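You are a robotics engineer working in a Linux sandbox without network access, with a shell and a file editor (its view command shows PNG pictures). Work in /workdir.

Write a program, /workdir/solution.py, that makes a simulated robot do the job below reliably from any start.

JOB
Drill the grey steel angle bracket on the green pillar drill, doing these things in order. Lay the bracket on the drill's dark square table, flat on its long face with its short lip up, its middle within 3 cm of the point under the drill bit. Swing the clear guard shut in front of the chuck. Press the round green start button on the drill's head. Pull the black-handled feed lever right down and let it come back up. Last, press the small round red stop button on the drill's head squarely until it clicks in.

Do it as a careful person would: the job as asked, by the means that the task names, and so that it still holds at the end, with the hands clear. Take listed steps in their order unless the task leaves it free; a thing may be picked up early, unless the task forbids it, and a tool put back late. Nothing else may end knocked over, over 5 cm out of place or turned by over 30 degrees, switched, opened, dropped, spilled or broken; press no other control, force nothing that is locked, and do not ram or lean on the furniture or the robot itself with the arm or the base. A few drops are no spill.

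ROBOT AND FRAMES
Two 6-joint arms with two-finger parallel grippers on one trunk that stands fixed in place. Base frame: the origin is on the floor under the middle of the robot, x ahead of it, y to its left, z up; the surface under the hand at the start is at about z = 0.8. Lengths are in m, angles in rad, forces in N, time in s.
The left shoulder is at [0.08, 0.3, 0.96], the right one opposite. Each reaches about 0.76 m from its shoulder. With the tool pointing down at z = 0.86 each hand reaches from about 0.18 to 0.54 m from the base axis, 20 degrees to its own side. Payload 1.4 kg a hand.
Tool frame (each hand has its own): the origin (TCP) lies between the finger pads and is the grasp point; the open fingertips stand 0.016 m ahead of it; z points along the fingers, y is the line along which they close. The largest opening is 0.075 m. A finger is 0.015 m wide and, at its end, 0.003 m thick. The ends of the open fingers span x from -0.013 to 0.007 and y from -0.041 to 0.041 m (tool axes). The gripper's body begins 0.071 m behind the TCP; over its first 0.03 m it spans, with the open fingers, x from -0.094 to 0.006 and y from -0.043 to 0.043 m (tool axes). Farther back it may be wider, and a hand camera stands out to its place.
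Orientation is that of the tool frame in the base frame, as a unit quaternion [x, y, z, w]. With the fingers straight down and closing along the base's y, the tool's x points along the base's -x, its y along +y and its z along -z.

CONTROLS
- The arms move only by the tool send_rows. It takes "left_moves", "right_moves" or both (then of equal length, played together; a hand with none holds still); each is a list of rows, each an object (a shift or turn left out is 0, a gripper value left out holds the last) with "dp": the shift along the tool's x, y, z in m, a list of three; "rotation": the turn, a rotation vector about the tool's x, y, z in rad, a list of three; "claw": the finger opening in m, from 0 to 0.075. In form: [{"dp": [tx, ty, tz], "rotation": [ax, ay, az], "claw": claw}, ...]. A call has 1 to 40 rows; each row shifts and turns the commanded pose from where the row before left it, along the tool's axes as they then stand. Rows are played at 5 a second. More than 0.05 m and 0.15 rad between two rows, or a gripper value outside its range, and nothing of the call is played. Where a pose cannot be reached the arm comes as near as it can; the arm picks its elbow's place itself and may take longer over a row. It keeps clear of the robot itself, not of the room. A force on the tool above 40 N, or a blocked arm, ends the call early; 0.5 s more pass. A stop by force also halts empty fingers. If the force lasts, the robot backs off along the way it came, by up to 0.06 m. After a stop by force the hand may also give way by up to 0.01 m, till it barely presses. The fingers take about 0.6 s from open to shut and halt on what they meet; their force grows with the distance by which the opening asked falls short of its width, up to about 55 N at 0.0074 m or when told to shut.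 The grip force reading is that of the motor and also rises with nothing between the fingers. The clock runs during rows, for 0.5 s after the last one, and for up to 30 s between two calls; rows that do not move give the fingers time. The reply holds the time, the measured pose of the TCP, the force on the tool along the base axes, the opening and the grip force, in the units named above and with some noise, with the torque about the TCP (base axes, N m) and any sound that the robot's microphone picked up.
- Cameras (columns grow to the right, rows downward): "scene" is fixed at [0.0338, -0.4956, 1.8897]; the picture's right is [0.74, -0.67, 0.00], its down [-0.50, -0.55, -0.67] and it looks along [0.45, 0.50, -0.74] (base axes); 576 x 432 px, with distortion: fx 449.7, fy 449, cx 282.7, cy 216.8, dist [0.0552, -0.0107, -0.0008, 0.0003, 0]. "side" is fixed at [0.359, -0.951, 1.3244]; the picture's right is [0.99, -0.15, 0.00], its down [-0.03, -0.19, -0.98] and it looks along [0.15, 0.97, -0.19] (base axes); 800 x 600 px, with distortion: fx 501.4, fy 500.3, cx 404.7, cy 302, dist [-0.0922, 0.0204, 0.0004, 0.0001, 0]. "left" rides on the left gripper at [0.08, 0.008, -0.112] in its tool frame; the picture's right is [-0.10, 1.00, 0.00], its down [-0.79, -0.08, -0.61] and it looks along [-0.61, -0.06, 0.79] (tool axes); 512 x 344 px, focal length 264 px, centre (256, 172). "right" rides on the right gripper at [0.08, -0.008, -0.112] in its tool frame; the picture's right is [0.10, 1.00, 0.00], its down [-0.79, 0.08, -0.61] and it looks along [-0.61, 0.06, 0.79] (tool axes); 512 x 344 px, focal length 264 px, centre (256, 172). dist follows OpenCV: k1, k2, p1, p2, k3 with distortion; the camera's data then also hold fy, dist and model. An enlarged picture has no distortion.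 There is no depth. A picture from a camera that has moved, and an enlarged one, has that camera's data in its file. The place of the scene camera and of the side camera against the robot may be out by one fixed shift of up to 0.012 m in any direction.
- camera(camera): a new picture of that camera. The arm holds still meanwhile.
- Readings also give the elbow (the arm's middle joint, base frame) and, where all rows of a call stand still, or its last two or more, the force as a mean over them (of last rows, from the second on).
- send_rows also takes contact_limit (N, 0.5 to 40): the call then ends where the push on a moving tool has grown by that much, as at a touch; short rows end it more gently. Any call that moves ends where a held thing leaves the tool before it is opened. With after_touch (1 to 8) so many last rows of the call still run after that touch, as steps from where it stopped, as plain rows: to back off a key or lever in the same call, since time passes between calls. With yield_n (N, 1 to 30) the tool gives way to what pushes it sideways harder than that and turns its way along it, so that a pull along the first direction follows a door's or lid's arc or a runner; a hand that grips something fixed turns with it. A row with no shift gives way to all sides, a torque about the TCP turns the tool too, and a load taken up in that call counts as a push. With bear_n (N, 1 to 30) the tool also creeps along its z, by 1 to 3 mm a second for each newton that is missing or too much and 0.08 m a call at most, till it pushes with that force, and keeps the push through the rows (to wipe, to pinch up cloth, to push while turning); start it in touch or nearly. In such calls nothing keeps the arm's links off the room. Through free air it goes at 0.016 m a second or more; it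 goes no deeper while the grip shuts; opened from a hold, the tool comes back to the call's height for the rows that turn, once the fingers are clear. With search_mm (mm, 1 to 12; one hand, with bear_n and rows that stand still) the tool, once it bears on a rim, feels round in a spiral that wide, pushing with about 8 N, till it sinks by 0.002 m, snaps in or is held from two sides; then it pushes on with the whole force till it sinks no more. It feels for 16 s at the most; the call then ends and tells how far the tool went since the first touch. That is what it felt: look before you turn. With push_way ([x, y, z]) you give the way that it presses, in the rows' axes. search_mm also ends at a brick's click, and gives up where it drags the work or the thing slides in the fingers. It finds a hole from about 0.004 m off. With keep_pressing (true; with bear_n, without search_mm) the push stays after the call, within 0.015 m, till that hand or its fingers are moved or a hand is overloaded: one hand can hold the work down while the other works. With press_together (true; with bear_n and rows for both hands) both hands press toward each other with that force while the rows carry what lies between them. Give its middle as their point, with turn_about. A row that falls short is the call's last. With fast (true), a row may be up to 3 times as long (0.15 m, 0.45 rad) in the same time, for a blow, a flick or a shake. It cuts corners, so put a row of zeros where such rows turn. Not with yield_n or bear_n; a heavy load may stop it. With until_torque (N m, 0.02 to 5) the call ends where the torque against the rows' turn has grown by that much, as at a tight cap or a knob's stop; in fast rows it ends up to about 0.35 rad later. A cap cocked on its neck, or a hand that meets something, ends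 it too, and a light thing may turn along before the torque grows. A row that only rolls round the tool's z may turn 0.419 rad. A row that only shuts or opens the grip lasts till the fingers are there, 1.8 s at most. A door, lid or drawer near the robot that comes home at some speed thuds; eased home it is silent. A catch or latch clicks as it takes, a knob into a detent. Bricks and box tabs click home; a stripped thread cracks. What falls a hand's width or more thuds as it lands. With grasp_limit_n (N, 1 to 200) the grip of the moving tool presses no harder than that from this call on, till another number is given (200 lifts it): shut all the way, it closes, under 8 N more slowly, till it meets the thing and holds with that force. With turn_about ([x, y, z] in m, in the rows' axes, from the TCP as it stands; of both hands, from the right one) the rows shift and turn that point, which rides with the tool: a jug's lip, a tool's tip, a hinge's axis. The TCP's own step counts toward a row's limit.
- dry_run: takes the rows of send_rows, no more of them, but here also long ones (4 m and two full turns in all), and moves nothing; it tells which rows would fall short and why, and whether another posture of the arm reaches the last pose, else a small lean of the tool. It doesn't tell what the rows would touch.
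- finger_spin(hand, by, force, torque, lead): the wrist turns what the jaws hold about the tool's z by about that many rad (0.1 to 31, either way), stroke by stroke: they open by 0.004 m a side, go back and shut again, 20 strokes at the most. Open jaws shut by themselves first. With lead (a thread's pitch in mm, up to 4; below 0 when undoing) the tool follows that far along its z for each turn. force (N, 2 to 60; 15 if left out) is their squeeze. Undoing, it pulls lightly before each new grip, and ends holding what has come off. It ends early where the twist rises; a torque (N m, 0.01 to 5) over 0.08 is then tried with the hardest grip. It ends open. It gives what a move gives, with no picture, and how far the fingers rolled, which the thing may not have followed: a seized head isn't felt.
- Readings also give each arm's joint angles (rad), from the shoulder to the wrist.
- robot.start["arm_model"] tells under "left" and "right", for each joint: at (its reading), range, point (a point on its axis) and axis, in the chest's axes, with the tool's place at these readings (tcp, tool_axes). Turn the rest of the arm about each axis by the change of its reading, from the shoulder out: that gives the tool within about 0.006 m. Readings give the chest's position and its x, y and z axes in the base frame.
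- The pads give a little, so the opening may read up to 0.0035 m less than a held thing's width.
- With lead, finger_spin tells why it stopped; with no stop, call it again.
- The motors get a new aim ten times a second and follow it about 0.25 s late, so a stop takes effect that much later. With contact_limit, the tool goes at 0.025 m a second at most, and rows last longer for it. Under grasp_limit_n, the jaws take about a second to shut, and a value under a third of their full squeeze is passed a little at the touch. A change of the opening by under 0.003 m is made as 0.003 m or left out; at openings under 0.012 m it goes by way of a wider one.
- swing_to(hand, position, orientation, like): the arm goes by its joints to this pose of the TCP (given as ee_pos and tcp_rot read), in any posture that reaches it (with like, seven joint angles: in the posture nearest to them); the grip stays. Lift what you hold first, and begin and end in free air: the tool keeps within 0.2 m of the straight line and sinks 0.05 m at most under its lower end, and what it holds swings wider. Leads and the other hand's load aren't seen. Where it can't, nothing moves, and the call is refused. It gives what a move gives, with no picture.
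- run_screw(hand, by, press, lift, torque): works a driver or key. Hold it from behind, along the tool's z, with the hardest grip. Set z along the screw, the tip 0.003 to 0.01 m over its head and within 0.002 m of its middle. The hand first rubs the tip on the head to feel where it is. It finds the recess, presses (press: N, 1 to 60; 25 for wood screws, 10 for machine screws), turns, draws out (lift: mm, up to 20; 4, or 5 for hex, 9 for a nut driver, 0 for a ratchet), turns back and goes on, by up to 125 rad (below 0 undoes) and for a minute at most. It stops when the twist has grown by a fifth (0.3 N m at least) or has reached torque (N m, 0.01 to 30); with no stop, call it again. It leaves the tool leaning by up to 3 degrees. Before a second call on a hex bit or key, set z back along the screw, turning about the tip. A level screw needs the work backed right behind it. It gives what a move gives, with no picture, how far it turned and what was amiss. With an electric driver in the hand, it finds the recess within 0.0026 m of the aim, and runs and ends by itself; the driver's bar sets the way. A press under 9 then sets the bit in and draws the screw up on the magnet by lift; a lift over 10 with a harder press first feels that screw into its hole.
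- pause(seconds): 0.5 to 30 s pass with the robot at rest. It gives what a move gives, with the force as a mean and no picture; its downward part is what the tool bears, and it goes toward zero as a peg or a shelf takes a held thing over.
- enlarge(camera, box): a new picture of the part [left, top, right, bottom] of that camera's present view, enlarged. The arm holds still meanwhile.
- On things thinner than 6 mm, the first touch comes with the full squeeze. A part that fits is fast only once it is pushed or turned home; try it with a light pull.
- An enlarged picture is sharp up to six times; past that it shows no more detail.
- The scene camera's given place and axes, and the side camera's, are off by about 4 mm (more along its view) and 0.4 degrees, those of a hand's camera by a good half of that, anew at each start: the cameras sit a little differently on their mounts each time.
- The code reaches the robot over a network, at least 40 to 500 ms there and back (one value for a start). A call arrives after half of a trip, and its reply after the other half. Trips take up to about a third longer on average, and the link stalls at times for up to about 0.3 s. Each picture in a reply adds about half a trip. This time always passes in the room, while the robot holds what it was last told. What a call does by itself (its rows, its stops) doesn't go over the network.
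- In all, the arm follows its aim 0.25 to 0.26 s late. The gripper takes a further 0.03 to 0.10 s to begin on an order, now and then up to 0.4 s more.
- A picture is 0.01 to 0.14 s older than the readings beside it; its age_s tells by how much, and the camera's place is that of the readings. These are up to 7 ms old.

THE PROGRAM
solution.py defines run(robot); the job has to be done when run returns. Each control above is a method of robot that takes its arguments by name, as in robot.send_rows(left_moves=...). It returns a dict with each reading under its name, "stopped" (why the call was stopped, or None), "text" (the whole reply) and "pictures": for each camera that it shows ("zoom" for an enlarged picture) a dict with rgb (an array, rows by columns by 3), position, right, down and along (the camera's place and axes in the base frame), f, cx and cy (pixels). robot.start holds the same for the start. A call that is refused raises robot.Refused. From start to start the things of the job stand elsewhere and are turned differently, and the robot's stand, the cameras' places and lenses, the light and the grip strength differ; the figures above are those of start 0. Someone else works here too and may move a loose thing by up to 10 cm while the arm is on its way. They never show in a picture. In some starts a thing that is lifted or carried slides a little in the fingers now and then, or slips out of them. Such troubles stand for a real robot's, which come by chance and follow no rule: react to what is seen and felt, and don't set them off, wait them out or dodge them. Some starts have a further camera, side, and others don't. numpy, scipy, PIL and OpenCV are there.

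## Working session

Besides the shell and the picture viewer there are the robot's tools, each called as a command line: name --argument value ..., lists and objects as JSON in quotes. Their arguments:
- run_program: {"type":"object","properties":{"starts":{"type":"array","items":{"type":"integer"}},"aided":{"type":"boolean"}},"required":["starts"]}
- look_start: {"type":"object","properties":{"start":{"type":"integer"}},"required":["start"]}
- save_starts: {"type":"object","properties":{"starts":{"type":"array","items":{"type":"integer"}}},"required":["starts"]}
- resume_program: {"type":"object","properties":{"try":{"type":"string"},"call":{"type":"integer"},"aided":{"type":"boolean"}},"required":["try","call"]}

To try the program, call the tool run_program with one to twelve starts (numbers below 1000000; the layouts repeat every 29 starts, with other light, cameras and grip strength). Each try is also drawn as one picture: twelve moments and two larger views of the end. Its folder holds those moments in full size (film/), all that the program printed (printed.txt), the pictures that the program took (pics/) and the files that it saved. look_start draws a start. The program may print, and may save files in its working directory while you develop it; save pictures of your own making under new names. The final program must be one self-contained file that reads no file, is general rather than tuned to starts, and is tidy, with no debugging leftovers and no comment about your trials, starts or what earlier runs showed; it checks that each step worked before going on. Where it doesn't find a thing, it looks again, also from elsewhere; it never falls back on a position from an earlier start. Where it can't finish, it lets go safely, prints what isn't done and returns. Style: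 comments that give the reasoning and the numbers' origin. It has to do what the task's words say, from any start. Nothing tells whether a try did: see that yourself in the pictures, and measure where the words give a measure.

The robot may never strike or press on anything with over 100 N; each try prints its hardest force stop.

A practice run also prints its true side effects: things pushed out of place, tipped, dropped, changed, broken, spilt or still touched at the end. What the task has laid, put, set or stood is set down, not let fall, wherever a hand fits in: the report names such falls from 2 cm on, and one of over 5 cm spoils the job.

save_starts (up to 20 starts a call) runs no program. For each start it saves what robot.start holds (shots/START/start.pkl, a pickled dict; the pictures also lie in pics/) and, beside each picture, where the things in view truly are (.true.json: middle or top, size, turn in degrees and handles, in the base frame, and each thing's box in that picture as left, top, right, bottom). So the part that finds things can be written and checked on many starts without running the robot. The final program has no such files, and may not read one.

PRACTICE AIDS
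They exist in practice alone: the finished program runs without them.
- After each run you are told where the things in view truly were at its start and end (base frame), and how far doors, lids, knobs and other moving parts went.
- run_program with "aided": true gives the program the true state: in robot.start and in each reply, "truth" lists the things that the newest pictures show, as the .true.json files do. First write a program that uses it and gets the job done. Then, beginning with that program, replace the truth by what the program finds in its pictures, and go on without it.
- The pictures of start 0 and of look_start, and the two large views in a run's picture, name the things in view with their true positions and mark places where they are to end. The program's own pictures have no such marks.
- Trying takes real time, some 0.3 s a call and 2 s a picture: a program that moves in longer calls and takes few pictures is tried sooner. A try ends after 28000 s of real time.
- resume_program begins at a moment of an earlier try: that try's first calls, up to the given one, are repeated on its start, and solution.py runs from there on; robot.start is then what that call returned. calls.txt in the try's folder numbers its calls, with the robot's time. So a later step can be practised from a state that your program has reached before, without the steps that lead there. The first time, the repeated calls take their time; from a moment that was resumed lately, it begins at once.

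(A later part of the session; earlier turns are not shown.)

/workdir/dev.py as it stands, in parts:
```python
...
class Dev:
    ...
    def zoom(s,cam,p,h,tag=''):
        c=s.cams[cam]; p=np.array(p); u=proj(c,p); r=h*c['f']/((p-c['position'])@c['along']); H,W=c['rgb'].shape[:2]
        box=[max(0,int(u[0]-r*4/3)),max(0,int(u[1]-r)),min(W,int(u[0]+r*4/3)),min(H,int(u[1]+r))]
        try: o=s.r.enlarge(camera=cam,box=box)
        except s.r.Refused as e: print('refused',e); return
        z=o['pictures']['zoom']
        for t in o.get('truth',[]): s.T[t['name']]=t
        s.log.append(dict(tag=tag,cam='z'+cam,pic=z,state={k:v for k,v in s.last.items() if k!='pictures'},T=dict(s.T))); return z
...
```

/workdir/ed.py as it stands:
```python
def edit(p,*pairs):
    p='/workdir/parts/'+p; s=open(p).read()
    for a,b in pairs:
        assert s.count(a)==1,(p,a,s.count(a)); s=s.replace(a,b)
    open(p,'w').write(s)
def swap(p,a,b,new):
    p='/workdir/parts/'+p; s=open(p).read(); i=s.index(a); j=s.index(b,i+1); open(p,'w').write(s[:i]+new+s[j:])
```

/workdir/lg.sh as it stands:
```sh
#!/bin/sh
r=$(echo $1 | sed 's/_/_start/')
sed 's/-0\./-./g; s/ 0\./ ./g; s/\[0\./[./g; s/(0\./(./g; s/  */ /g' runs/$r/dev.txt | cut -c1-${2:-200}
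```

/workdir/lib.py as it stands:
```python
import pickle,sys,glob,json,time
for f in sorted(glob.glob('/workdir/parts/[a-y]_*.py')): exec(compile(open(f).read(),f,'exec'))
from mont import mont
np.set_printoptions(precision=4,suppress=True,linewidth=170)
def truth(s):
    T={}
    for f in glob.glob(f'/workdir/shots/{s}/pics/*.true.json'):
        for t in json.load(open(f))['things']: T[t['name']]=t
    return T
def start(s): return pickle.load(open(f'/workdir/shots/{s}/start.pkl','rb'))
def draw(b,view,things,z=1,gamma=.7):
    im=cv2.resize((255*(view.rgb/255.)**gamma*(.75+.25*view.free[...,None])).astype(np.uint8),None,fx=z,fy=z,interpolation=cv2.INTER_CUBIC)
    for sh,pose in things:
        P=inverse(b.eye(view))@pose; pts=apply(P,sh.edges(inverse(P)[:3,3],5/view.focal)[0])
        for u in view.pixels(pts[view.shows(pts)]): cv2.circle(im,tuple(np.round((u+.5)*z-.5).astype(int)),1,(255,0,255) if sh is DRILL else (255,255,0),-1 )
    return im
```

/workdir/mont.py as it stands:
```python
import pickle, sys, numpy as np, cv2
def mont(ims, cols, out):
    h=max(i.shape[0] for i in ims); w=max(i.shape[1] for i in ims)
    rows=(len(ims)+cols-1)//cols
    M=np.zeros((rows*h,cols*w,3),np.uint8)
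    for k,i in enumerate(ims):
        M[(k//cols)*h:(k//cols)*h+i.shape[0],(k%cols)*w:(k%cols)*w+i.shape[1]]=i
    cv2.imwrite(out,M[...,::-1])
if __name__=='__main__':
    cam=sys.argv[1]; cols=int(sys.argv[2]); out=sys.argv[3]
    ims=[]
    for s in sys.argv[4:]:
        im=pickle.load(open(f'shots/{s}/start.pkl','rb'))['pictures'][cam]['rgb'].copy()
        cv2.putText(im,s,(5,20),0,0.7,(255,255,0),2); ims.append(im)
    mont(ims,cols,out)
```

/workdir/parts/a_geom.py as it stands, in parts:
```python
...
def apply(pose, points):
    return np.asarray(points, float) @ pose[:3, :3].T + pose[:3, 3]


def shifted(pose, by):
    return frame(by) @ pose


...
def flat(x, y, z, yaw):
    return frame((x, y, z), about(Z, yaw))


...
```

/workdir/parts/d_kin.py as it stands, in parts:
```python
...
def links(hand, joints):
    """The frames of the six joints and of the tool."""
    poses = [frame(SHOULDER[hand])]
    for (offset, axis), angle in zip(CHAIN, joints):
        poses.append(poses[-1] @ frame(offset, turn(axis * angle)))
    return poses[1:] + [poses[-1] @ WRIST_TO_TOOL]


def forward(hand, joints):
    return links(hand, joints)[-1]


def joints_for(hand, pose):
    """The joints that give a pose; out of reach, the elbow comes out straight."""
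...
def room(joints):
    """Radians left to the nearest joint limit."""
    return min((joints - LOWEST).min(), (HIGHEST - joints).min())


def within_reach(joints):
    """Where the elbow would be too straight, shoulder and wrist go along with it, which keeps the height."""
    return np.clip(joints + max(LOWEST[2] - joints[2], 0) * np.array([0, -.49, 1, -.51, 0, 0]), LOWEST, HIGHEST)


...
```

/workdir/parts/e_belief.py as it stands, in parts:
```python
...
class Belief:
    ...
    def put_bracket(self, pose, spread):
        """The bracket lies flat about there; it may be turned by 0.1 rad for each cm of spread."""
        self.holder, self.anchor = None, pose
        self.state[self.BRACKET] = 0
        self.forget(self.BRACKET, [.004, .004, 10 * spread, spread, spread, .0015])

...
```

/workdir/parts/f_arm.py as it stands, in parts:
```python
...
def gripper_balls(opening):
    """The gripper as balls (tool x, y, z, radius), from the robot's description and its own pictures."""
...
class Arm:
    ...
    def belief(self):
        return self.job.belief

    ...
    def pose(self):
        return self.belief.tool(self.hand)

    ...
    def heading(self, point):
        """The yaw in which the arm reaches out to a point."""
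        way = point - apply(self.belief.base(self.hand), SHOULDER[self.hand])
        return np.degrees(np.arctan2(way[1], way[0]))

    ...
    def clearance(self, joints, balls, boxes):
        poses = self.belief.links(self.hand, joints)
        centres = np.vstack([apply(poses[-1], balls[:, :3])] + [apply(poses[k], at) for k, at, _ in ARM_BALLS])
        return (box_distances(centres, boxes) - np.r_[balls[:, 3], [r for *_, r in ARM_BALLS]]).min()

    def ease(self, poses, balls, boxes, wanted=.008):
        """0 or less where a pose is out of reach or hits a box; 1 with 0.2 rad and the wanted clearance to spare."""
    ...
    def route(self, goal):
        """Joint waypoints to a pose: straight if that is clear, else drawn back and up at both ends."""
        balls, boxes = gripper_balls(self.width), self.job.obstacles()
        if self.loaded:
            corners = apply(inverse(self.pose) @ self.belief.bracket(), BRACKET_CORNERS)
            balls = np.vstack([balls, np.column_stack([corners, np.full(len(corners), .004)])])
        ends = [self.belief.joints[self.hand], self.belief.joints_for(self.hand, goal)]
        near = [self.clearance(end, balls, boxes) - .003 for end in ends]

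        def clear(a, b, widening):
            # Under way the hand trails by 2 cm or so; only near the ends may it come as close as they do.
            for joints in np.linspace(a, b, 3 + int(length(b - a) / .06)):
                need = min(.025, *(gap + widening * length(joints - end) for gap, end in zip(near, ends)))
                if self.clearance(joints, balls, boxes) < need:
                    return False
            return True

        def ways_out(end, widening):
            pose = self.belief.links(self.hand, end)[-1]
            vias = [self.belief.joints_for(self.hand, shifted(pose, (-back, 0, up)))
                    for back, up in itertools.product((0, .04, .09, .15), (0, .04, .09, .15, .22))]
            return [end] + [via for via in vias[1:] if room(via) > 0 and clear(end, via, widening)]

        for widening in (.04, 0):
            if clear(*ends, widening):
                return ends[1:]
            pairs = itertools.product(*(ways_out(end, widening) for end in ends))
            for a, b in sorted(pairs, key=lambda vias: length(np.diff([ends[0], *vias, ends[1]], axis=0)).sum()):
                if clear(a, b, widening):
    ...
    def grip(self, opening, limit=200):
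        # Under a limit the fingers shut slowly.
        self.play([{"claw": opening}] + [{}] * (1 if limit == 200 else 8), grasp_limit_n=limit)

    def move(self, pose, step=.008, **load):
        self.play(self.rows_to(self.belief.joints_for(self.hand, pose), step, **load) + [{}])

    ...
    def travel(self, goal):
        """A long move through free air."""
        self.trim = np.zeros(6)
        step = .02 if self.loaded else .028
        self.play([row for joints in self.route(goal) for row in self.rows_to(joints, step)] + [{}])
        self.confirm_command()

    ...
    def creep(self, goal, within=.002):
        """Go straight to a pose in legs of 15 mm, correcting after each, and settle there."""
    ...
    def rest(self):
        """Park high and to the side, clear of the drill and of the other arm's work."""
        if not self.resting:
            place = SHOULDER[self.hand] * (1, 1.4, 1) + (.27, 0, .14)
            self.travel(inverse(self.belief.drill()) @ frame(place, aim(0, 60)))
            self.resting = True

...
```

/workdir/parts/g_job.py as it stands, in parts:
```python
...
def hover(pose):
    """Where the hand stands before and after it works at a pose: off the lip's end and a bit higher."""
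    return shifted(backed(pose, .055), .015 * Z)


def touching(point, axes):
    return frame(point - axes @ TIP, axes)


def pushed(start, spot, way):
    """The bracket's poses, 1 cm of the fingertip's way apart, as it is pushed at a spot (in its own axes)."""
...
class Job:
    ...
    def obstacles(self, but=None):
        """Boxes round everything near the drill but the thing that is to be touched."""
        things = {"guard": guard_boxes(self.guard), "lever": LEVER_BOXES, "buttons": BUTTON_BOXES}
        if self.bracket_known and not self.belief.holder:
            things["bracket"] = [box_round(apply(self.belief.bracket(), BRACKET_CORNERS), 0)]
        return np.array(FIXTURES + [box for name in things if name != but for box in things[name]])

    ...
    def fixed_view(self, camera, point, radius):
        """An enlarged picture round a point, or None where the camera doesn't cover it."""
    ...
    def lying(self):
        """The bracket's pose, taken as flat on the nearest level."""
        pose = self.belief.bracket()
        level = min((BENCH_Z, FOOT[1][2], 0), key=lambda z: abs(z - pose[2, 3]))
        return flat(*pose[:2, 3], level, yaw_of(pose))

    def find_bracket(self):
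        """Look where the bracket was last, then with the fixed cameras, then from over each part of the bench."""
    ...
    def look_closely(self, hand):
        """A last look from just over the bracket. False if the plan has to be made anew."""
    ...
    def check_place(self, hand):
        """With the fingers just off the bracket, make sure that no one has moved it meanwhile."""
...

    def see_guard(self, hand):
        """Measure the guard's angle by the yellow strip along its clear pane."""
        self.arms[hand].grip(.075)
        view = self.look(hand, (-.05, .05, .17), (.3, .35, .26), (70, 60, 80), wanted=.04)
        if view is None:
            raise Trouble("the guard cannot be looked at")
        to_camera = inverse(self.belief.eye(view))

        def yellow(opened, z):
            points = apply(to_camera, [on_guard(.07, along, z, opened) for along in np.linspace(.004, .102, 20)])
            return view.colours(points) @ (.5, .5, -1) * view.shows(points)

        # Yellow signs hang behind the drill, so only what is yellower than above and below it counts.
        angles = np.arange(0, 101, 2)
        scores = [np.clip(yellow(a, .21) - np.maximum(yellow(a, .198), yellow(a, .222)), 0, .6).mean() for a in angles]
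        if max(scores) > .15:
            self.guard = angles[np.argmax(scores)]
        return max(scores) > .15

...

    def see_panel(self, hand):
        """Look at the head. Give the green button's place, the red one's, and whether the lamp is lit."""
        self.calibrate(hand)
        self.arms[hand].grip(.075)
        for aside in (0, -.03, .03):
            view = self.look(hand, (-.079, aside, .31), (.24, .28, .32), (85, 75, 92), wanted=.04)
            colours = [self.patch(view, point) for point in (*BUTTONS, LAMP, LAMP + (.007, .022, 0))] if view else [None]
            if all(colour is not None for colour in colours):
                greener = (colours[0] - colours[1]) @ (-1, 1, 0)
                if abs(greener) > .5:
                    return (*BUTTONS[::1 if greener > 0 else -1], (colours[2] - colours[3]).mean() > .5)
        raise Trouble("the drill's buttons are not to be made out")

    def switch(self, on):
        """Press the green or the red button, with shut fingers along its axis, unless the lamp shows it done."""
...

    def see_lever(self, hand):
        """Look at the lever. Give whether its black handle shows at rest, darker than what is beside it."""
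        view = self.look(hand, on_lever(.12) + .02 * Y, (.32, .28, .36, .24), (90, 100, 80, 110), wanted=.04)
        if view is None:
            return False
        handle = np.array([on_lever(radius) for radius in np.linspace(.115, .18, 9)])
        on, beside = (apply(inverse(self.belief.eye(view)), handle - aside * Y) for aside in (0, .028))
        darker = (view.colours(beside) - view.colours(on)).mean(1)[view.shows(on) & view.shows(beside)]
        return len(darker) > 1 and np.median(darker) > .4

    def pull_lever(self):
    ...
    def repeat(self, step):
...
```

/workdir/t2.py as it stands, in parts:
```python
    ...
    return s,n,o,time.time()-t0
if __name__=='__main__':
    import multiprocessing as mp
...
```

```bash
cd /workdir && cat > t13.py <<'E'
"kinematic dry run of the whole job over drill places"
from lib import *
import lib
class R: pass
class Seen(Exception): pass
class Dummy:
    def __getattr__(s,n): raise Seen()
    def __bool__(s): return True
def play(a,rows,**k):
    a.belief.joints[a.hand]=joints_for(a.hand,a.command)
    for r in rows:
        if 'claw' in r: a.width=max(r['claw'],a.job.thing)
    a.heard+='click' if a.job.clicks else ''
Arm.play=play; Arm.confirm_command=lambda a:None
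rt=Arm.rows_to; Arm.rows_to=lambda a,j,step,force=0,share=0: rt(a,j,step,share=0)
Job.hand_view=lambda j,h:Dummy(); Job.gauge=lambda j,v:True; Job.check_place=lambda j,h:None; Job.check_grip=lambda j,a:None
Job.spot_bracket=lambda j,v: v is not None
def seen(name,res):
    f=getattr(Job,name)
    def g(j,h):
        try: r=f(j,h)
        except Seen: return res(j)
        j.notes.append(name+' blind'); return r
    setattr(Job,name,g)
def panel(j): j.n+=1; return (*BUTTONS,j.n in (2,3))
seen('see_guard',lambda j:True); seen('see_panel',panel); seen('see_lever',lambda j:True)
def tug(a,pose,force,sq):
    x,_,z=pose[:3,3]-LEVER_HUB; ang=LEVER_REST-np.degrees(np.arctan2(z,-x))
    if ang<=80.1 or ang<85 and a.job.last<79: 
        a.move(pose); a.job.last=ang
Arm.tug=tug
ez=Job.easiest
def easiest(j,ch,pf,op,but):
    h,m=ez(j,ch,pf,op,but); j.notes.append('%s%s%.1f'%(but[0],h[0],j.arms[h].ease(pf(m),gripper_balls(op),j.obstacles(but)))); return h,m
Job.easiest=easiest
cr=Job.carry
def carry(j,w,t): j.thing=.007; j.notes.append('%s%d%s'%(w[0][0],w[2],'BTG'[int(t[2,3]==0)+any(t is g for g in GOALS)])); cr(j,w,t); j.thing=0
Job.carry=carry
pu=Job.push
def push(j,sl,h,ps): j.notes.append('P'+h[0]); pu(j,sl,h,ps)
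Job.push=push
def one(a):
    dx,dy,bx,by,yaw,seed=a; rng=np.random.default_rng(seed)
    r=R(); r.start=start(0); r.Refused=KeyError; j=Job(r); j.thing=0; j.clicks=False; j.notes=[]; j.n=0; j.last=0; b=j.belief
    b.state[:2]=dx,dy
    for h in HANDS:
        b.state[b.OFFSETS[h]][3:]=np.radians(rng.uniform(-4.5,4.5,3)); 
        q=np.array([0,.9,1.2,.2,0,0]); b.state[b.SHIFT[h]]=(forward(h,q)-forward(h,q+b.state[b.OFFSETS[h]]))[:3,3]*(1,.3,.3)+b.state[b.OFFSETS[h]][3]*np.array([.0,0,0])
    b.put_bracket(flat(bx,by,BENCH_Z,yaw),.002); j.bracket_known=True
    lib.print=lambda *a: j.notes.append('!'+str(a[-1])[:28])
    def lever(): j.thing=.03; j.pull_lever(); j.thing=0
    ok=True
    for arm in j.arms.values(): arm.move(shifted(arm.pose,.12*Z)); arm.rest()
    for n,st in (('lay',j.lay_bracket),('guard',lambda:j.repeat(j.shut_guard)),('re',j.lay_bracket),('on',lambda:j.repeat(lambda:j.switch(True))),('lever',lambda:j.repeat(lever)),('off',lambda:j.repeat(lambda:j.switch(False))),('fin',j.finish)):
        j.clicks=n in('on','off')
        try: st()
        except Trouble as t:
            j.notes.append('FAIL %s: %s'%(n,t)); ok=False
            if n=='lay': b.put_bracket(GOALS[0],.002); j.belief.put_bracket(GOALS[0],.002); j.bracket_known=True
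    out=[k+('*%d'%n if n>1 else '') for k,n in ((k,len(list(g))) for k,g in itertools.groupby(j.notes))]
    return a,ok,' '.join(out)
if __name__=='__main__':
    import multiprocessing as mp
    cases=[(dx,dy,-.08,-.25,0,i) for i,(dx,dy) in enumerate(itertools.product((.55,.6,.65,.7,.75),(-.15,-.05,.05,.1,.15,.2,.25)))]
    for a,ok,o in mp.Pool().imap(one,cases): print(a[:2],o[:200])
E
time OMP_NUM_THREADS=1 python3 t13.py 2>&1 | tail -40
```

```text
(0.55, -0.15) r50T r74G gl1.0 br1.0 lr0.9 br1.0
(0.55, -0.05) r50T r74G gl1.0 br1.0 lr0.6 br1.0
(0.55, 0.05) r50T r74G gl1.0 br1.0 lr1.0 br1.0
(0.55, 0.1) r50T r74G gl1.0 bl1.0 lr0.7 bl1.0
(0.55, 0.15) l50T l74G gl1.0 bl1.0 lr1.0 bl1.0
(0.55, 0.2) l50T l74G gl1.0 !no free way for the left han gl1.0 !no free way for the left han gl1.0 FAIL guard: no free way for the left hand bl1.0 lr1.0 bl1.0
(0.55, 0.25) l50T l74G gl0.8 bl1.0 lr0.8 bl1.0
(0.6, -0.15) r50T r74G gl1.0 br1.0 lr0.6 br1.0
(0.6, -0.05) r50T r74G gl1.0 br1.0 lr0.9 br1.0
(0.6, 0.05) r50T r74G gl1.0 br1.0 lr1.0 br1.0
(0.6, 0.1) r50T r74G gl1.0 bl1.0 lr0.6 bl1.0
(0.6, 0.15) l50T l74G gl1.0 bl1.0 lr1.0 bl1.0
(0.6, 0.2) l50T l74G gl1.0 !no free way for the left han gl1.0 !no free way for the left han gl1.0 FAIL guard: no free way for the left hand bl1.0 lr1.0 bl1.0
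(0.6, 0.25) l50T l74G gl1.0 bl1.0 ll1.0 bl1.0
(0.65, -0.15) r50T r74G gl1.0 br1.0 lr1.0 br1.0
(0.65, -0.05) r50T r74G gl1.0 br1.0 lr0.7 br1.0
(0.65, 0.05) r50T l74G gl1.0 bl1.0 lr0.9 bl1.0
(0.65, 0.1) r50T l74G gl1.0 bl1.0 lr0.7 bl1.0
(0.65, 0.15) l50T l74G gl0.9 bl1.0 lr1.0 bl1.0
(0.65, 0.2) l50T l74G gl1.0 bl1.0 ll0.9 bl1.0
(0.65, 0.25) l50T l74G gl1.0 bl1.0 ll0.7 bl1.0
(0.7, -0.15) r50T r74G !no hand reaches the guard*2 FAIL guard: no hand reaches the guard br1.0 lr0.7 br1.0
(0.7, -0.05) r50T r74G gl1.0 br1.0 lr1.0 br1.0
(0.7, 0.05) r46B l74G gl1.0 br1.0 lr1.0 br1.0
(0.7, 0.1) r46B l74G gl1.0 bl1.0 lr1.0 bl1.0
(0.7, 0.15) r46B l74G gl1.0 bl1.0 ll1.0 bl1.0
(0.7, 0.2) l50T l74G gl0.8 bl1.0 ll0.7 bl1.0
(0.7, 0.25) l50T l74G gl1.0 bl1.0 ll0.8 bl1.0
(0.75, -0.15) r50T r74G !no hand reaches the guard*2 FAIL guard: no hand reaches the guard br1.0 lr1.0 br1.0
(0.75, -0.05) Pr*8 !the bracket lies where no ha*8 FAIL lay: the bracket lies where no hand can take or push it !no hand reaches the guard*2 FAIL guard: no hand reaches the guard br0.8 lr1.0 br0.8
(0.75, 0.05) r46B l74G gl1.0 bl1.0 !no hand reaches the lever*2 FAIL lever: no hand reaches the lever bl1.0
(0.75, 0.1) r46B l74G gl1.0 bl1.0 !no hand reaches the lever*2 FAIL lever: no hand reaches the lever bl1.0
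(0.75, 0.15) r50B l74G gl1.0 bl1.0 !no hand reaches the lever*2 FAIL lever: no hand reaches the lever bl1.0
(0.75, 0.2) Pr r46B l74G gl1.0 bl1.0 !no hand reaches the lever*2 FAIL lever: no hand reaches the lever bl1.0
(0.75, 0.25) l50T l74G gl1.0 bl1.0 ll0.7 bl1.0
real	2m52.858s
user	3m39.405s
sys	0m0.210s
```

```bash
cd /workdir && cat > t.py <<'E'
from t13 import *
import traceback
ro=Arm.route
def route(a,goal):
    try: return ro(a,goal)
    except Trouble:
        balls,boxes=gripper_balls(a.width),a.job.obstacles(); ends=[a.belief.joints[a.hand],a.belief.joints_for(a.hand,goal)]
        print([f.name for f in traceback.extract_stack()[-4:-1]],a.job.guard,a.width)
        for e in ends: print('  ',e.round(2),a.belief.links(a.hand,e)[-1][:3,3].round(3),'cl %.3f'%a.clearance(e,balls,boxes),'room %.2f'%room(e))
        print('  ',np.round([a.clearance(q,balls,boxes)*1000 for q in np.linspace(*ends,15)]))
        for e in ends:
            p=a.belief.links(a.hand,e)[-1]
            print('  ',[(round(room(q),2),round(1000*a.clearance(q,balls,boxes))) for q in [a.belief.joints_for(a.hand,shifted(p,(-bk,0,up))) for bk,up in ((.04,0),(.09,0),(.15,0),(0,.04),(0,.15),(.09,.09),(.15,.22))]])
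        raise SystemExit
Arm.route=route
one((.6,.2,-.08,-.25,0,12))
E
OMP_NUM_THREADS=1 python3 t.py | sed 's/np.float64//g'
```

```text
['repeat', 'shut_guard', 'travel'] 90 0
   [-0.22 -0.55  2.09  0.43  0.19 -0.02] [-0.218  0.051  0.206] cl 0.130 room 0.65
   [ 0.49  0.72  0.94  1.34 -1.37  1.42] [-0.068  0.182  0.129] cl 0.030 room 0.16
   [130. 122. 113. 102.  85.  72.  60.  42.  26.  16.  13.   0.  -7.  10.  30.]
   [((0.51), 168), ((0.34), 216), ((0.2), 274), ((0.71), 121), ((0.54), 122), ((0.54), 210), ((-0.37), 263)]
   [((-0.01), 36), ((-0.29), 72), ((-0.55), 128), ((-0.03), 6), ((-0.4), 24), ((-0.75), 73), ((-1.52), 171)]
```

```bash
cd /workdir && python3 - <<'E'
from ed import *
edit('f_arm.py',
('''        def ways_out(end, widening):
            pose = self.belief.links(self.hand, end)[-1]
            vias = [self.belief.joints_for(self.hand, shifted(pose, (-back, 0, up)))
                    for back, up in itertools.product((0, .04, .09, .15), (0, .04, .09, .15, .22))]
            return [end] + [via for via in vias[1:] if room(via) > 0 and clear(end, via, widening)]

        for widening in (.04, 0):
            if clear(*ends, widening):
                return ends[1:]
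            pairs = itertools.product(*(ways_out(end, widening) for end in ends))
''','''        def ways_out(end, widening, asides):
            pose = self.belief.links(self.hand, end)[-1]
            vias = [within_reach(self.belief.joints_for(self.hand, shifted(pose, by)))
                    for by in itertools.product((0, -.04, -.09, -.15), asides, (0, .04, .09, .15, .22))]
            return [end] + [via for via in vias[1:] if clear(end, via, widening)]

        for widening, asides in itertools.product((.04, 0), ((0,), (0, .06, -.06))):
            if clear(*ends, widening):
                return ends[1:]
            pairs = itertools.product(*(ways_out(end, widening, asides) for end in ends))
'''),
('straight if that is clear, else drawn back and up at both ends.','straight if that is clear, else drawn back, up or aside at both ends.'))
E
cat > t.py <<'E'
from t13 import *
import multiprocessing as mp
rng=np.random.default_rng(int(sys.argv[1])); cases=[]
places=[(.6,.2),(.6,.15),(.6,.1),(.65,.1),(.65,.15),(.65,.2),(.65,-.05),(.65,-.1),(.7,-.05),(.7,.1),(.65,0),(.65,.05),(.7,0),(.7,.05),(.6,.05),(.7,-.1)]
while len(cases)<int(sys.argv[2]):
    dx,dy=places[len(cases)%len(places)]; bx,by=rng.uniform(-.22,.12),rng.uniform(-.34,-.08)
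    if by>-.168 and bx>-.167 or np.hypot(dx+bx-.06,dy+by+.3)>.705 or dx+bx<.42 or by>-.19 and abs(bx+.107)<.04: continue
    cases.append((dx,dy,round(bx,3),round(by,3),0,len(cases)+1000*int(sys.argv[1])))
n=0
for a,ok,o in mp.Pool().imap(one,cases):
    n+=ok
    if not ok or '!' in o or 'blind' in o: print(a,o[:220],flush=True)
print(n,len(cases))
E
cp t.py t14.py; time OMP_NUM_THREADS=1 python3 t14.py 1 128
```

```text
128 128
real	3m14.089s
user	6m22.629s
sys	0m0.363s
```

```bash
cd /workdir && cat > solution.py <<'E'
import sys; sys.path.insert(0,'/workdir')
import harness, lib
lib.Job.lay_bracket=lambda j: None
run=harness.run
E
```

```text
(no output)
```

run_program --starts '[57]' --aided true

```text
start 57: the program ran to its end; ended at 178 s after 118 calls; force stops 0; side effects: none; picture: runs/038_start57/film.png
truly, at the start (base frame, m): engine bracket middle [0.712, 0.03, 0.815], turned 90.0 degrees; drill table top [0.6, 0.2, 0.92], turned -90.0 degrees; chuck guard middle [0.583, 0.317, 1.076], turned to 90.0 degrees (shut 0.0, open 100.0); pillar drill start button middle [0.526, 0.228, 1.25], slid to -0.0 (shut 0.0, open 0.004); drill feed lever middle [0.541, 0.111, 1.305], turned to -0.0 degrees (shut 0.0, open 100.0); pillar drill stop button middle [0.526, 0.172, 1.25], slid to -0.0 (shut 0.0, open 0.004); wire wheel start button middle [0.531, -0.41, 0.86], slid to -0.0 (shut 0.0, open 0.004); wire wheel stop button middle [0.531, -0.465, 0.86], slid to -0.0 (shut 0.0, open 0.004); drill chuck middle [0.6, 0.2, 1.069], turned to 0.0 degrees (shut 0.0, open 360.0); drill quill middle [0.6, 0.2, 1.143], slid to -0.0 (shut 0.0, open 0.08); hand tools drawer middle [0.553, 0.0, 0.659], slid to 0.0 (shut 0.0, open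 0.359)
truly, at the end (base frame, m): engine bracket middle [0.712, 0.03, 0.815], turned 90.0 degrees; drill table top [0.6, 0.2, 0.92], turned -90.0 degrees; chuck guard middle [0.564, 0.214, 1.076], turned to -0.0 degrees (shut 0.0, open 100.0); pillar drill start button middle [0.526, 0.228, 1.25], slid to -0.0 (shut 0.0, open 0.004); drill feed lever middle [0.541, 0.111, 1.305], turned to -0.0 degrees (shut 0.0, open 100.0); pillar drill stop button middle [0.526, 0.172, 1.25], slid to -0.0 (shut 0.0, open 0.004); wire wheel start button middle [0.531, -0.41, 0.86], slid to -0.0 (shut 0.0, open 0.004); drill chuck middle [0.6, 0.2, 1.069], turned to 348147.4 degrees (shut 0.0, open 360.0); drill quill middle [0.6, 0.2, 1.143], slid to -0.0 (shut 0.0, open 0.08); wire brush wheel middle [0.62, -0.58, 0.96], turned to 0.0 degrees (shut 0.0, open 360.0)
truly, parts that move: chuck guard turns from 0 (shut) to 100 (open) degrees: 90 at the start, -0 to 90 on the way, -0 at the end; pillar drill start button slides from 0 (shut) to 4 (open) mm: -0 at the start, -0 to 4 on the way, -0 at the end; drill feed lever turns from 0 (shut) to 100 (open) degrees: -0 at the start, -0 to 100 on the way, -0 at the end; pillar drill stop button slides from 0 (shut) to 4 (open) mm: -0 at the start, -0 to 4 on the way, -0 at the end; wire wheel start button slides from 0 (shut) to 4 (open) mm: -0 at the start, -0 to -0 on the way, -0 at the end; wire wheel stop button slides from 0 (shut) to 4 (open) mm: -0 at the start, -0 to -0 on the way, -0 at the end; drill chuck turns from 0 (shut) to 360 (open) degrees: 0 at the start, 0 to 348147 on the way, 348147 at the end; drill quill slides from 0 (shut) to 80 (open) mm: -0 at the start, -0 to 80 on the way, -0 at the end
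The bracket is drilled and the drill is stopped.
calls 119 t 178.2 cpu 11
```

```bash
cd /workdir && ./lg.sh 038_57 330 | grep -v 'find_br\|recover' | sed 's/the commanded.*//' | head -50
```

```text
#6 t16 shut_guard 
 gauge #8 left q0.97 [-.3 -1.5 -1.6] [-3. -3. -9.]
 gauge #11 left q0.87 [-.2 .1 . ] [ . -2. -1.]
 guard True 88 true 90.0
 ! 26 ['heard: click']
 gauge #30 left q0.95 [-.4 .1 -.3] [ 1. . -1.]
 guard True 0 true -.0
#30 t53 switch 
 gauge #33 left q0.89 [ . -.3 .2] [ 2. . -2.]
 panel left False
 gauge #36 left q0.89 [ . -. .1] [ . -. .]
 ! 41 ['heard: click']
 push l [3. . .] [-1.8 .8 -1.3] [-.1 -.1 . ] F [-8.1, 1.5, -4.1]
 gauge #46 left q0.86 [-.1 -.1 . ] [-. . -.]
 panel left True
#46 t71 pull_lever 
 gauge #49 right q0.99 [-2.6 -2.3 -1.4] [ -7. 16. -12.]
 gauge #52 right q0.81 [ .3 -.3 -.2] [-2. -1. -2.]
 lever up True -.0
 gauge #54 right q0.70 [-. -.1 .2] [-1. . -1.]
 lev 4/4:2 8/7:2 11/11:3 15/14:3 18/18:4 23/22:4 28/27:4 33/31:4 37/36:5 41/40:5 45/43:5 49/47:5 54/51:6 58/55:6 63/60:6 67/64:6 73/70:7 78/75:6 83/80:6 89/85:6 92/89:6 96/93:6
 ! 85 ['heard: thud']
 lev 100/96:7 103/100:7 95/92:2 86/82:1 76/72:1 68/64:1 61/58:1 56/53:1 51/47:1 44/40:1 37/32:1
 gauge #100 right q0.88 [-.2 .2 -.3] [ 1. 1. -2.]
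 lever up True -.0
#100 t148 switch 
 gauge #104 left q0.87 [ . -.1 .1] [ . -. -.]
 panel left True
 gauge #107 left q0.86 [ .1 -. . ] [. . 1.]
 ! 112 ['heard: click']
 push l [3. . .] [-1.3 1.4 -3. ] [-.4 .2 .3] F [-7.9, 1.4, -5.2]
 gauge #117 left q0.86 [ .3 -.2 . ] [-. -1. -1.]
 panel left False
#117 t174 finish 
PRINT The bracket is drilled and the drill is stopped.
calls 119 t 178.2 cpu 11
```

```bash
cd /workdir && cat > solution.py <<'E'
import sys; sys.path.insert(0,'/workdir')
import harness, lib
from harness import out
from lib import *
def lay(j):
    j.find_bracket(); j.look_closely('right'); j.look_closely('right'); arm=j.use('right'); start=j.lying()
    spot=np.array([.025,-.041,0]); slide=pushed(start,spot,-X)[:5]
    path=[apply(slide[0],spot+.008*X)+.005*Z]+[apply(p,spot+.004*X)+.002*Z for p in slide[1:]]
    poses=[touching(p,aim(arm.heading(path[0]),64-4*k,90)) for k,p in enumerate(path)]
    out('elbows',[round(j.belief.joints_for('right',p)[2],2) for p in poses])
    def rep(tag,pose):
        o=j.robot.log[-1][2]; j.fixed_view('side',(.1,-.2,-.08),.1); B=j.robot.T['engine bracket']
        out('  ',tag,'tip',(apply(arm.pose,TIP)*1000).round(),'aim',(apply(pose,TIP)*1000).round(),'p%.0f'%np.degrees(np.arccos(-arm.pose[2,2])),'read',o['right_force'],'elb %.2f'%arm.belief.joints['right'][2],B['centre'],B['yaw'])
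    arm.travel(hover(shifted(poses[0],.02*Z))); j.check_place('right'); arm.grip(0)
    arm.creep(shifted(poses[0],.03*Z),within=.004); arm.creep(shifted(poses[0],.010*Z),within=.003); rep('over',poses[0])
    arm.trim=np.zeros(6); force=-5*Z
    for pose in poses+poses[-1:]:
        arm.move(pose,step=.008,force=force); rep('F',pose)
    arm.move(shifted(arm.pose,.05*Z)); arm.grip(.075); j.find_bracket()
    raise RuntimeError('enough')
Job.lay_bracket=lay
run=harness.run
E
```

```text
(no output)
```

run_program --starts '[86]' --aided true

```text
start 86: the program ran to its end; ended at 72 s after 42 calls; force stops 0; side effects: none; picture: runs/039_start86/film.png
truly, at the start (base frame, m): engine bracket middle [0.712, 0.03, 0.815], turned 90.0 degrees; drill table top [0.6, 0.2, 0.92], turned -90.0 degrees; chuck guard middle [0.583, 0.317, 1.076], turned to 90.0 degrees (shut 0.0, open 100.0); pillar drill start button middle [0.526, 0.228, 1.25], slid to -0.0 (shut 0.0, open 0.004); drill feed lever middle [0.541, 0.111, 1.305], turned to -0.0 degrees (shut 0.0, open 100.0); pillar drill stop button middle [0.526, 0.172, 1.25], slid to -0.0 (shut 0.0, open 0.004); wire wheel stop button middle [0.531, -0.465, 0.86], slid to -0.0 (shut 0.0, open 0.004); drill chuck middle [0.6, 0.2, 1.069], turned to 0.0 degrees (shut 0.0, open 360.0); wire brush wheel middle [0.62, -0.58, 0.96], turned to 0.0 degrees (shut 0.0, open 360.0); drill quill middle [0.6, 0.2, 1.143], slid to -0.0 (shut 0.0, open 0.08); hand tools drawer middle [0.553, 0.0, 0.659], slid to 0.0 (shut 0.0, open 0.359)
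truly, at the end (base frame, m): engine bracket middle [0.712, 0.03, 0.815], turned 90.0 degrees; drill table top [0.6, 0.2, 0.92], turned -90.0 degrees; chuck guard middle [0.583, 0.317, 1.076], turned to 90.0 degrees (shut 0.0, open 100.0); pillar drill start button middle [0.526, 0.228, 1.25], slid to -0.0 (shut 0.0, open 0.004); drill feed lever middle [0.541, 0.111, 1.305], turned to -0.0 degrees (shut 0.0, open 100.0); pillar drill stop button middle [0.526, 0.172, 1.25], slid to -0.0 (shut 0.0, open 0.004); drill chuck middle [0.6, 0.2, 1.069], turned to 0.0 degrees (shut 0.0, open 360.0); hand tools drawer middle [0.553, 0.0, 0.659], slid to 0.0 (shut 0.0, open 0.359); drill quill middle [0.6, 0.2, 1.143], slid to -0.0 (shut 0.0, open 0.08); shop rag middle [0.843, -0.135, 0.805], its own corners [[0.899, -0.192, 0.801], [0.901, -0.185, 0.802], [0.897, -0.183, 0.804], [0.883, -0.189, 0.806]], 33% lying open; wire wheel start button middle [0.531, -0.41, 0.86], slid to -0.0 (shut 0.0, open 0.004)
truly, parts that move: chuck guard turns from 0 (shut) to 100 (open) degrees: 90 at the start, 90 to 90 on the way, 90 at the end; pillar drill start button slides from 0 (shut) to 4 (open) mm: -0 at the start, -0 to -0 on the way, -0 at the end; drill feed lever turns from 0 (shut) to 100 (open) degrees: -0 at the start, -0 to -0 on the way, -0 at the end; pillar drill stop button slides from 0 (shut) to 4 (open) mm: -0 at the start, -0 to -0 on the way, -0 at the end; wire wheel stop button slides from 0 (shut) to 4 (open) mm: -0 at the start, -0 to -0 on the way, -0 at the end; drill chuck turns from 0 (shut) to 360 (open) degrees: 0 at the start, 0 to 0 on the way, 0 at the end; wire brush wheel turns from 0 (shut) to 360 (open) degrees: 0 at the start, 0 to 0 on the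 way, 0 at the end; drill quill slides from 0 (shut) to 80 (open) mm: -0 at the start, -0 to -0 on the way, -0 at the end
['g_job.py", line 754, in run', '  File "solution.py", line 20, in lay', 'RuntimeError: enough']
calls 43 t 71.4 cpu 10
```

```bash
cd /workdir && ./lg.sh 039_86 230 | grep -v 'gauge\|find_br' | sed 's/np.float64//g'; python3 - <<'E'
import glob,cv2,numpy as np
from mont import mont
fs=sorted(glob.glob('runs/039_start86/pics/*zoom.png'))[1:7]
mont([cv2.resize(cv2.imread(f)[...,::-1],(400,300)) for f in fs],3,'v/a.png')
E
```

```text
#6 t16 finish 
 spot True [.87, .85, .72] (.113 -.170 -.120 y0) true (.112 -.170 -.120 y0 t0)
 spot True [.99, .85] (.112 -.170 -.119 y-0) true (.112 -.170 -.120 y0 t0)
elbows [(.42), (.6), (.65), (.65), (.62)]
 place [1.0] (.112 -.170 -.119 y-0) true (.112 -.170 -.120 y0 t0)
 creep r #22 [. .1 3.2] [-.1 . . ] trim [-.1 -.4 -.8 .7 .3 -.3]
 over tip [ 144. -211. -105.] aim [ 145. -211. -115.] p64 read [.3, .5, .7] elb .49 [.712, .03, .815] 90.0
 lag -1,-1,-2
 F tip [ 144. -212. -117.] aim [ 145. -211. -115.] p64 read [9.2, 2.9, -.2] elb .46 [.712, .03, .815] 90.0
 lag 8,-1,20
 F tip [ 139. -214. -98.] aim [ 131. -213. -118.] p63 read [-1.6, -.8, 5.0] elb .62 [.712, .03, .815] 90.0
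 lag 3,-1,-2
 F tip [ 125. -218. -120.] aim [ 121. -217. -118.] p58 read [15.3, 4.8, -.3] elb .68 [.712, .03, .815] 90.0
 lag 6,-1,-3
 F tip [ 118. -221. -120.] aim [ 111. -220. -118.] p54 read [6.6, 1.6, .9] elb .66 [.712, .03, .815] 90.0
 lag 9,-2,-3
 F tip [ 110. -224. -120.] aim [ 101. -222. -118.] p50 read [5.9, 1.8, 1.9] elb .62 [.712, .03, .815] 90.0
 lag 9,-2,-3
 F tip [ 110. -224. -120.] aim [ 101. -222. -118.] p50 read [6.9, 2.2, 1.6] elb .62 [.712, .03, .815] 90.0
 spot True [1.0, .95] (.112 -.170 -.120 y0) true (.112 -.170 -.120 y0 t0)
g_job.py", line 754, in run File "solution.py", line 20, in lay RuntimeError: enough
calls 43 t 71.4 cpu 10
```

View /workdir/v/a.png

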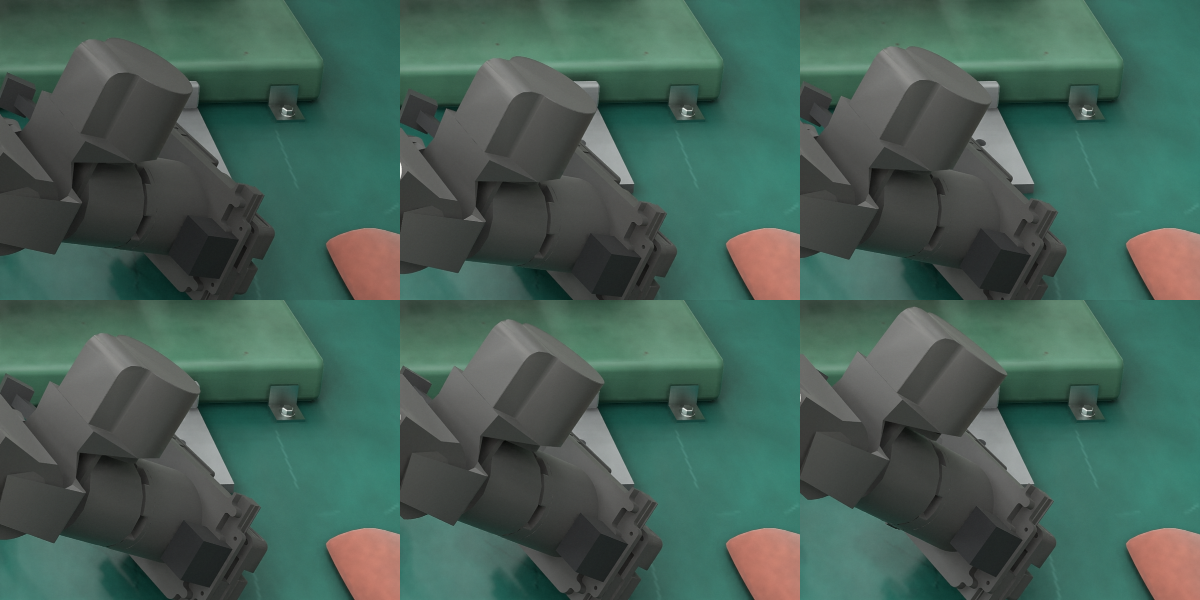

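```bash
cd /workdir && ls && cat build.sh && wc -l parts/* && cp solution.py keep/rake_exp.py && ./build.sh && wc -l solution.py
```

```text
__pycache__
build.sh
bv.pkl
cal1.py
cal2.py
cl.py
cq.py
dev.py
ed.py
fing.py
fit0.py
harness.py
herr.py
hv.pkl
keep
kin.py
lagdata.pkl
lg.sh
lib.py
meas.py
mont.py
mvs.py
par.pkl
parts
pics
pm.py
rp.py
rs.py
runs
shots
show.py
solution.py
start0
stiff.py
summ.py
t.py
t1.py
t10.py
t11.py
t12.py
t13.py
t14.py
t2.py
t3.py
t4.py
t5.py
t6.py
t7.py
t8.py
t9.py
v
vp.py
vs.py
#!/bin/sh
cd /workdir
if [ "$1" = dev ]; then printf "import sys; sys.path.insert(0,'/workdir')\nfrom harness import run\n" > solution.py
else cat parts/0_doc.txt parts/[a-g]_*.py > solution.py; python3 -c "import solution" && wc -l solution.py; fi
    7 parts/0_doc.txt
   78 parts/a_geom.py
  146 parts/b_shapes.py
  104 parts/c_view.py
   62 parts/d_kin.py
  174 parts/e_belief.py
  232 parts/f_arm.py
  760 parts/g_job.py
 1563 total
1563 solution.py
1563 solution.py
```

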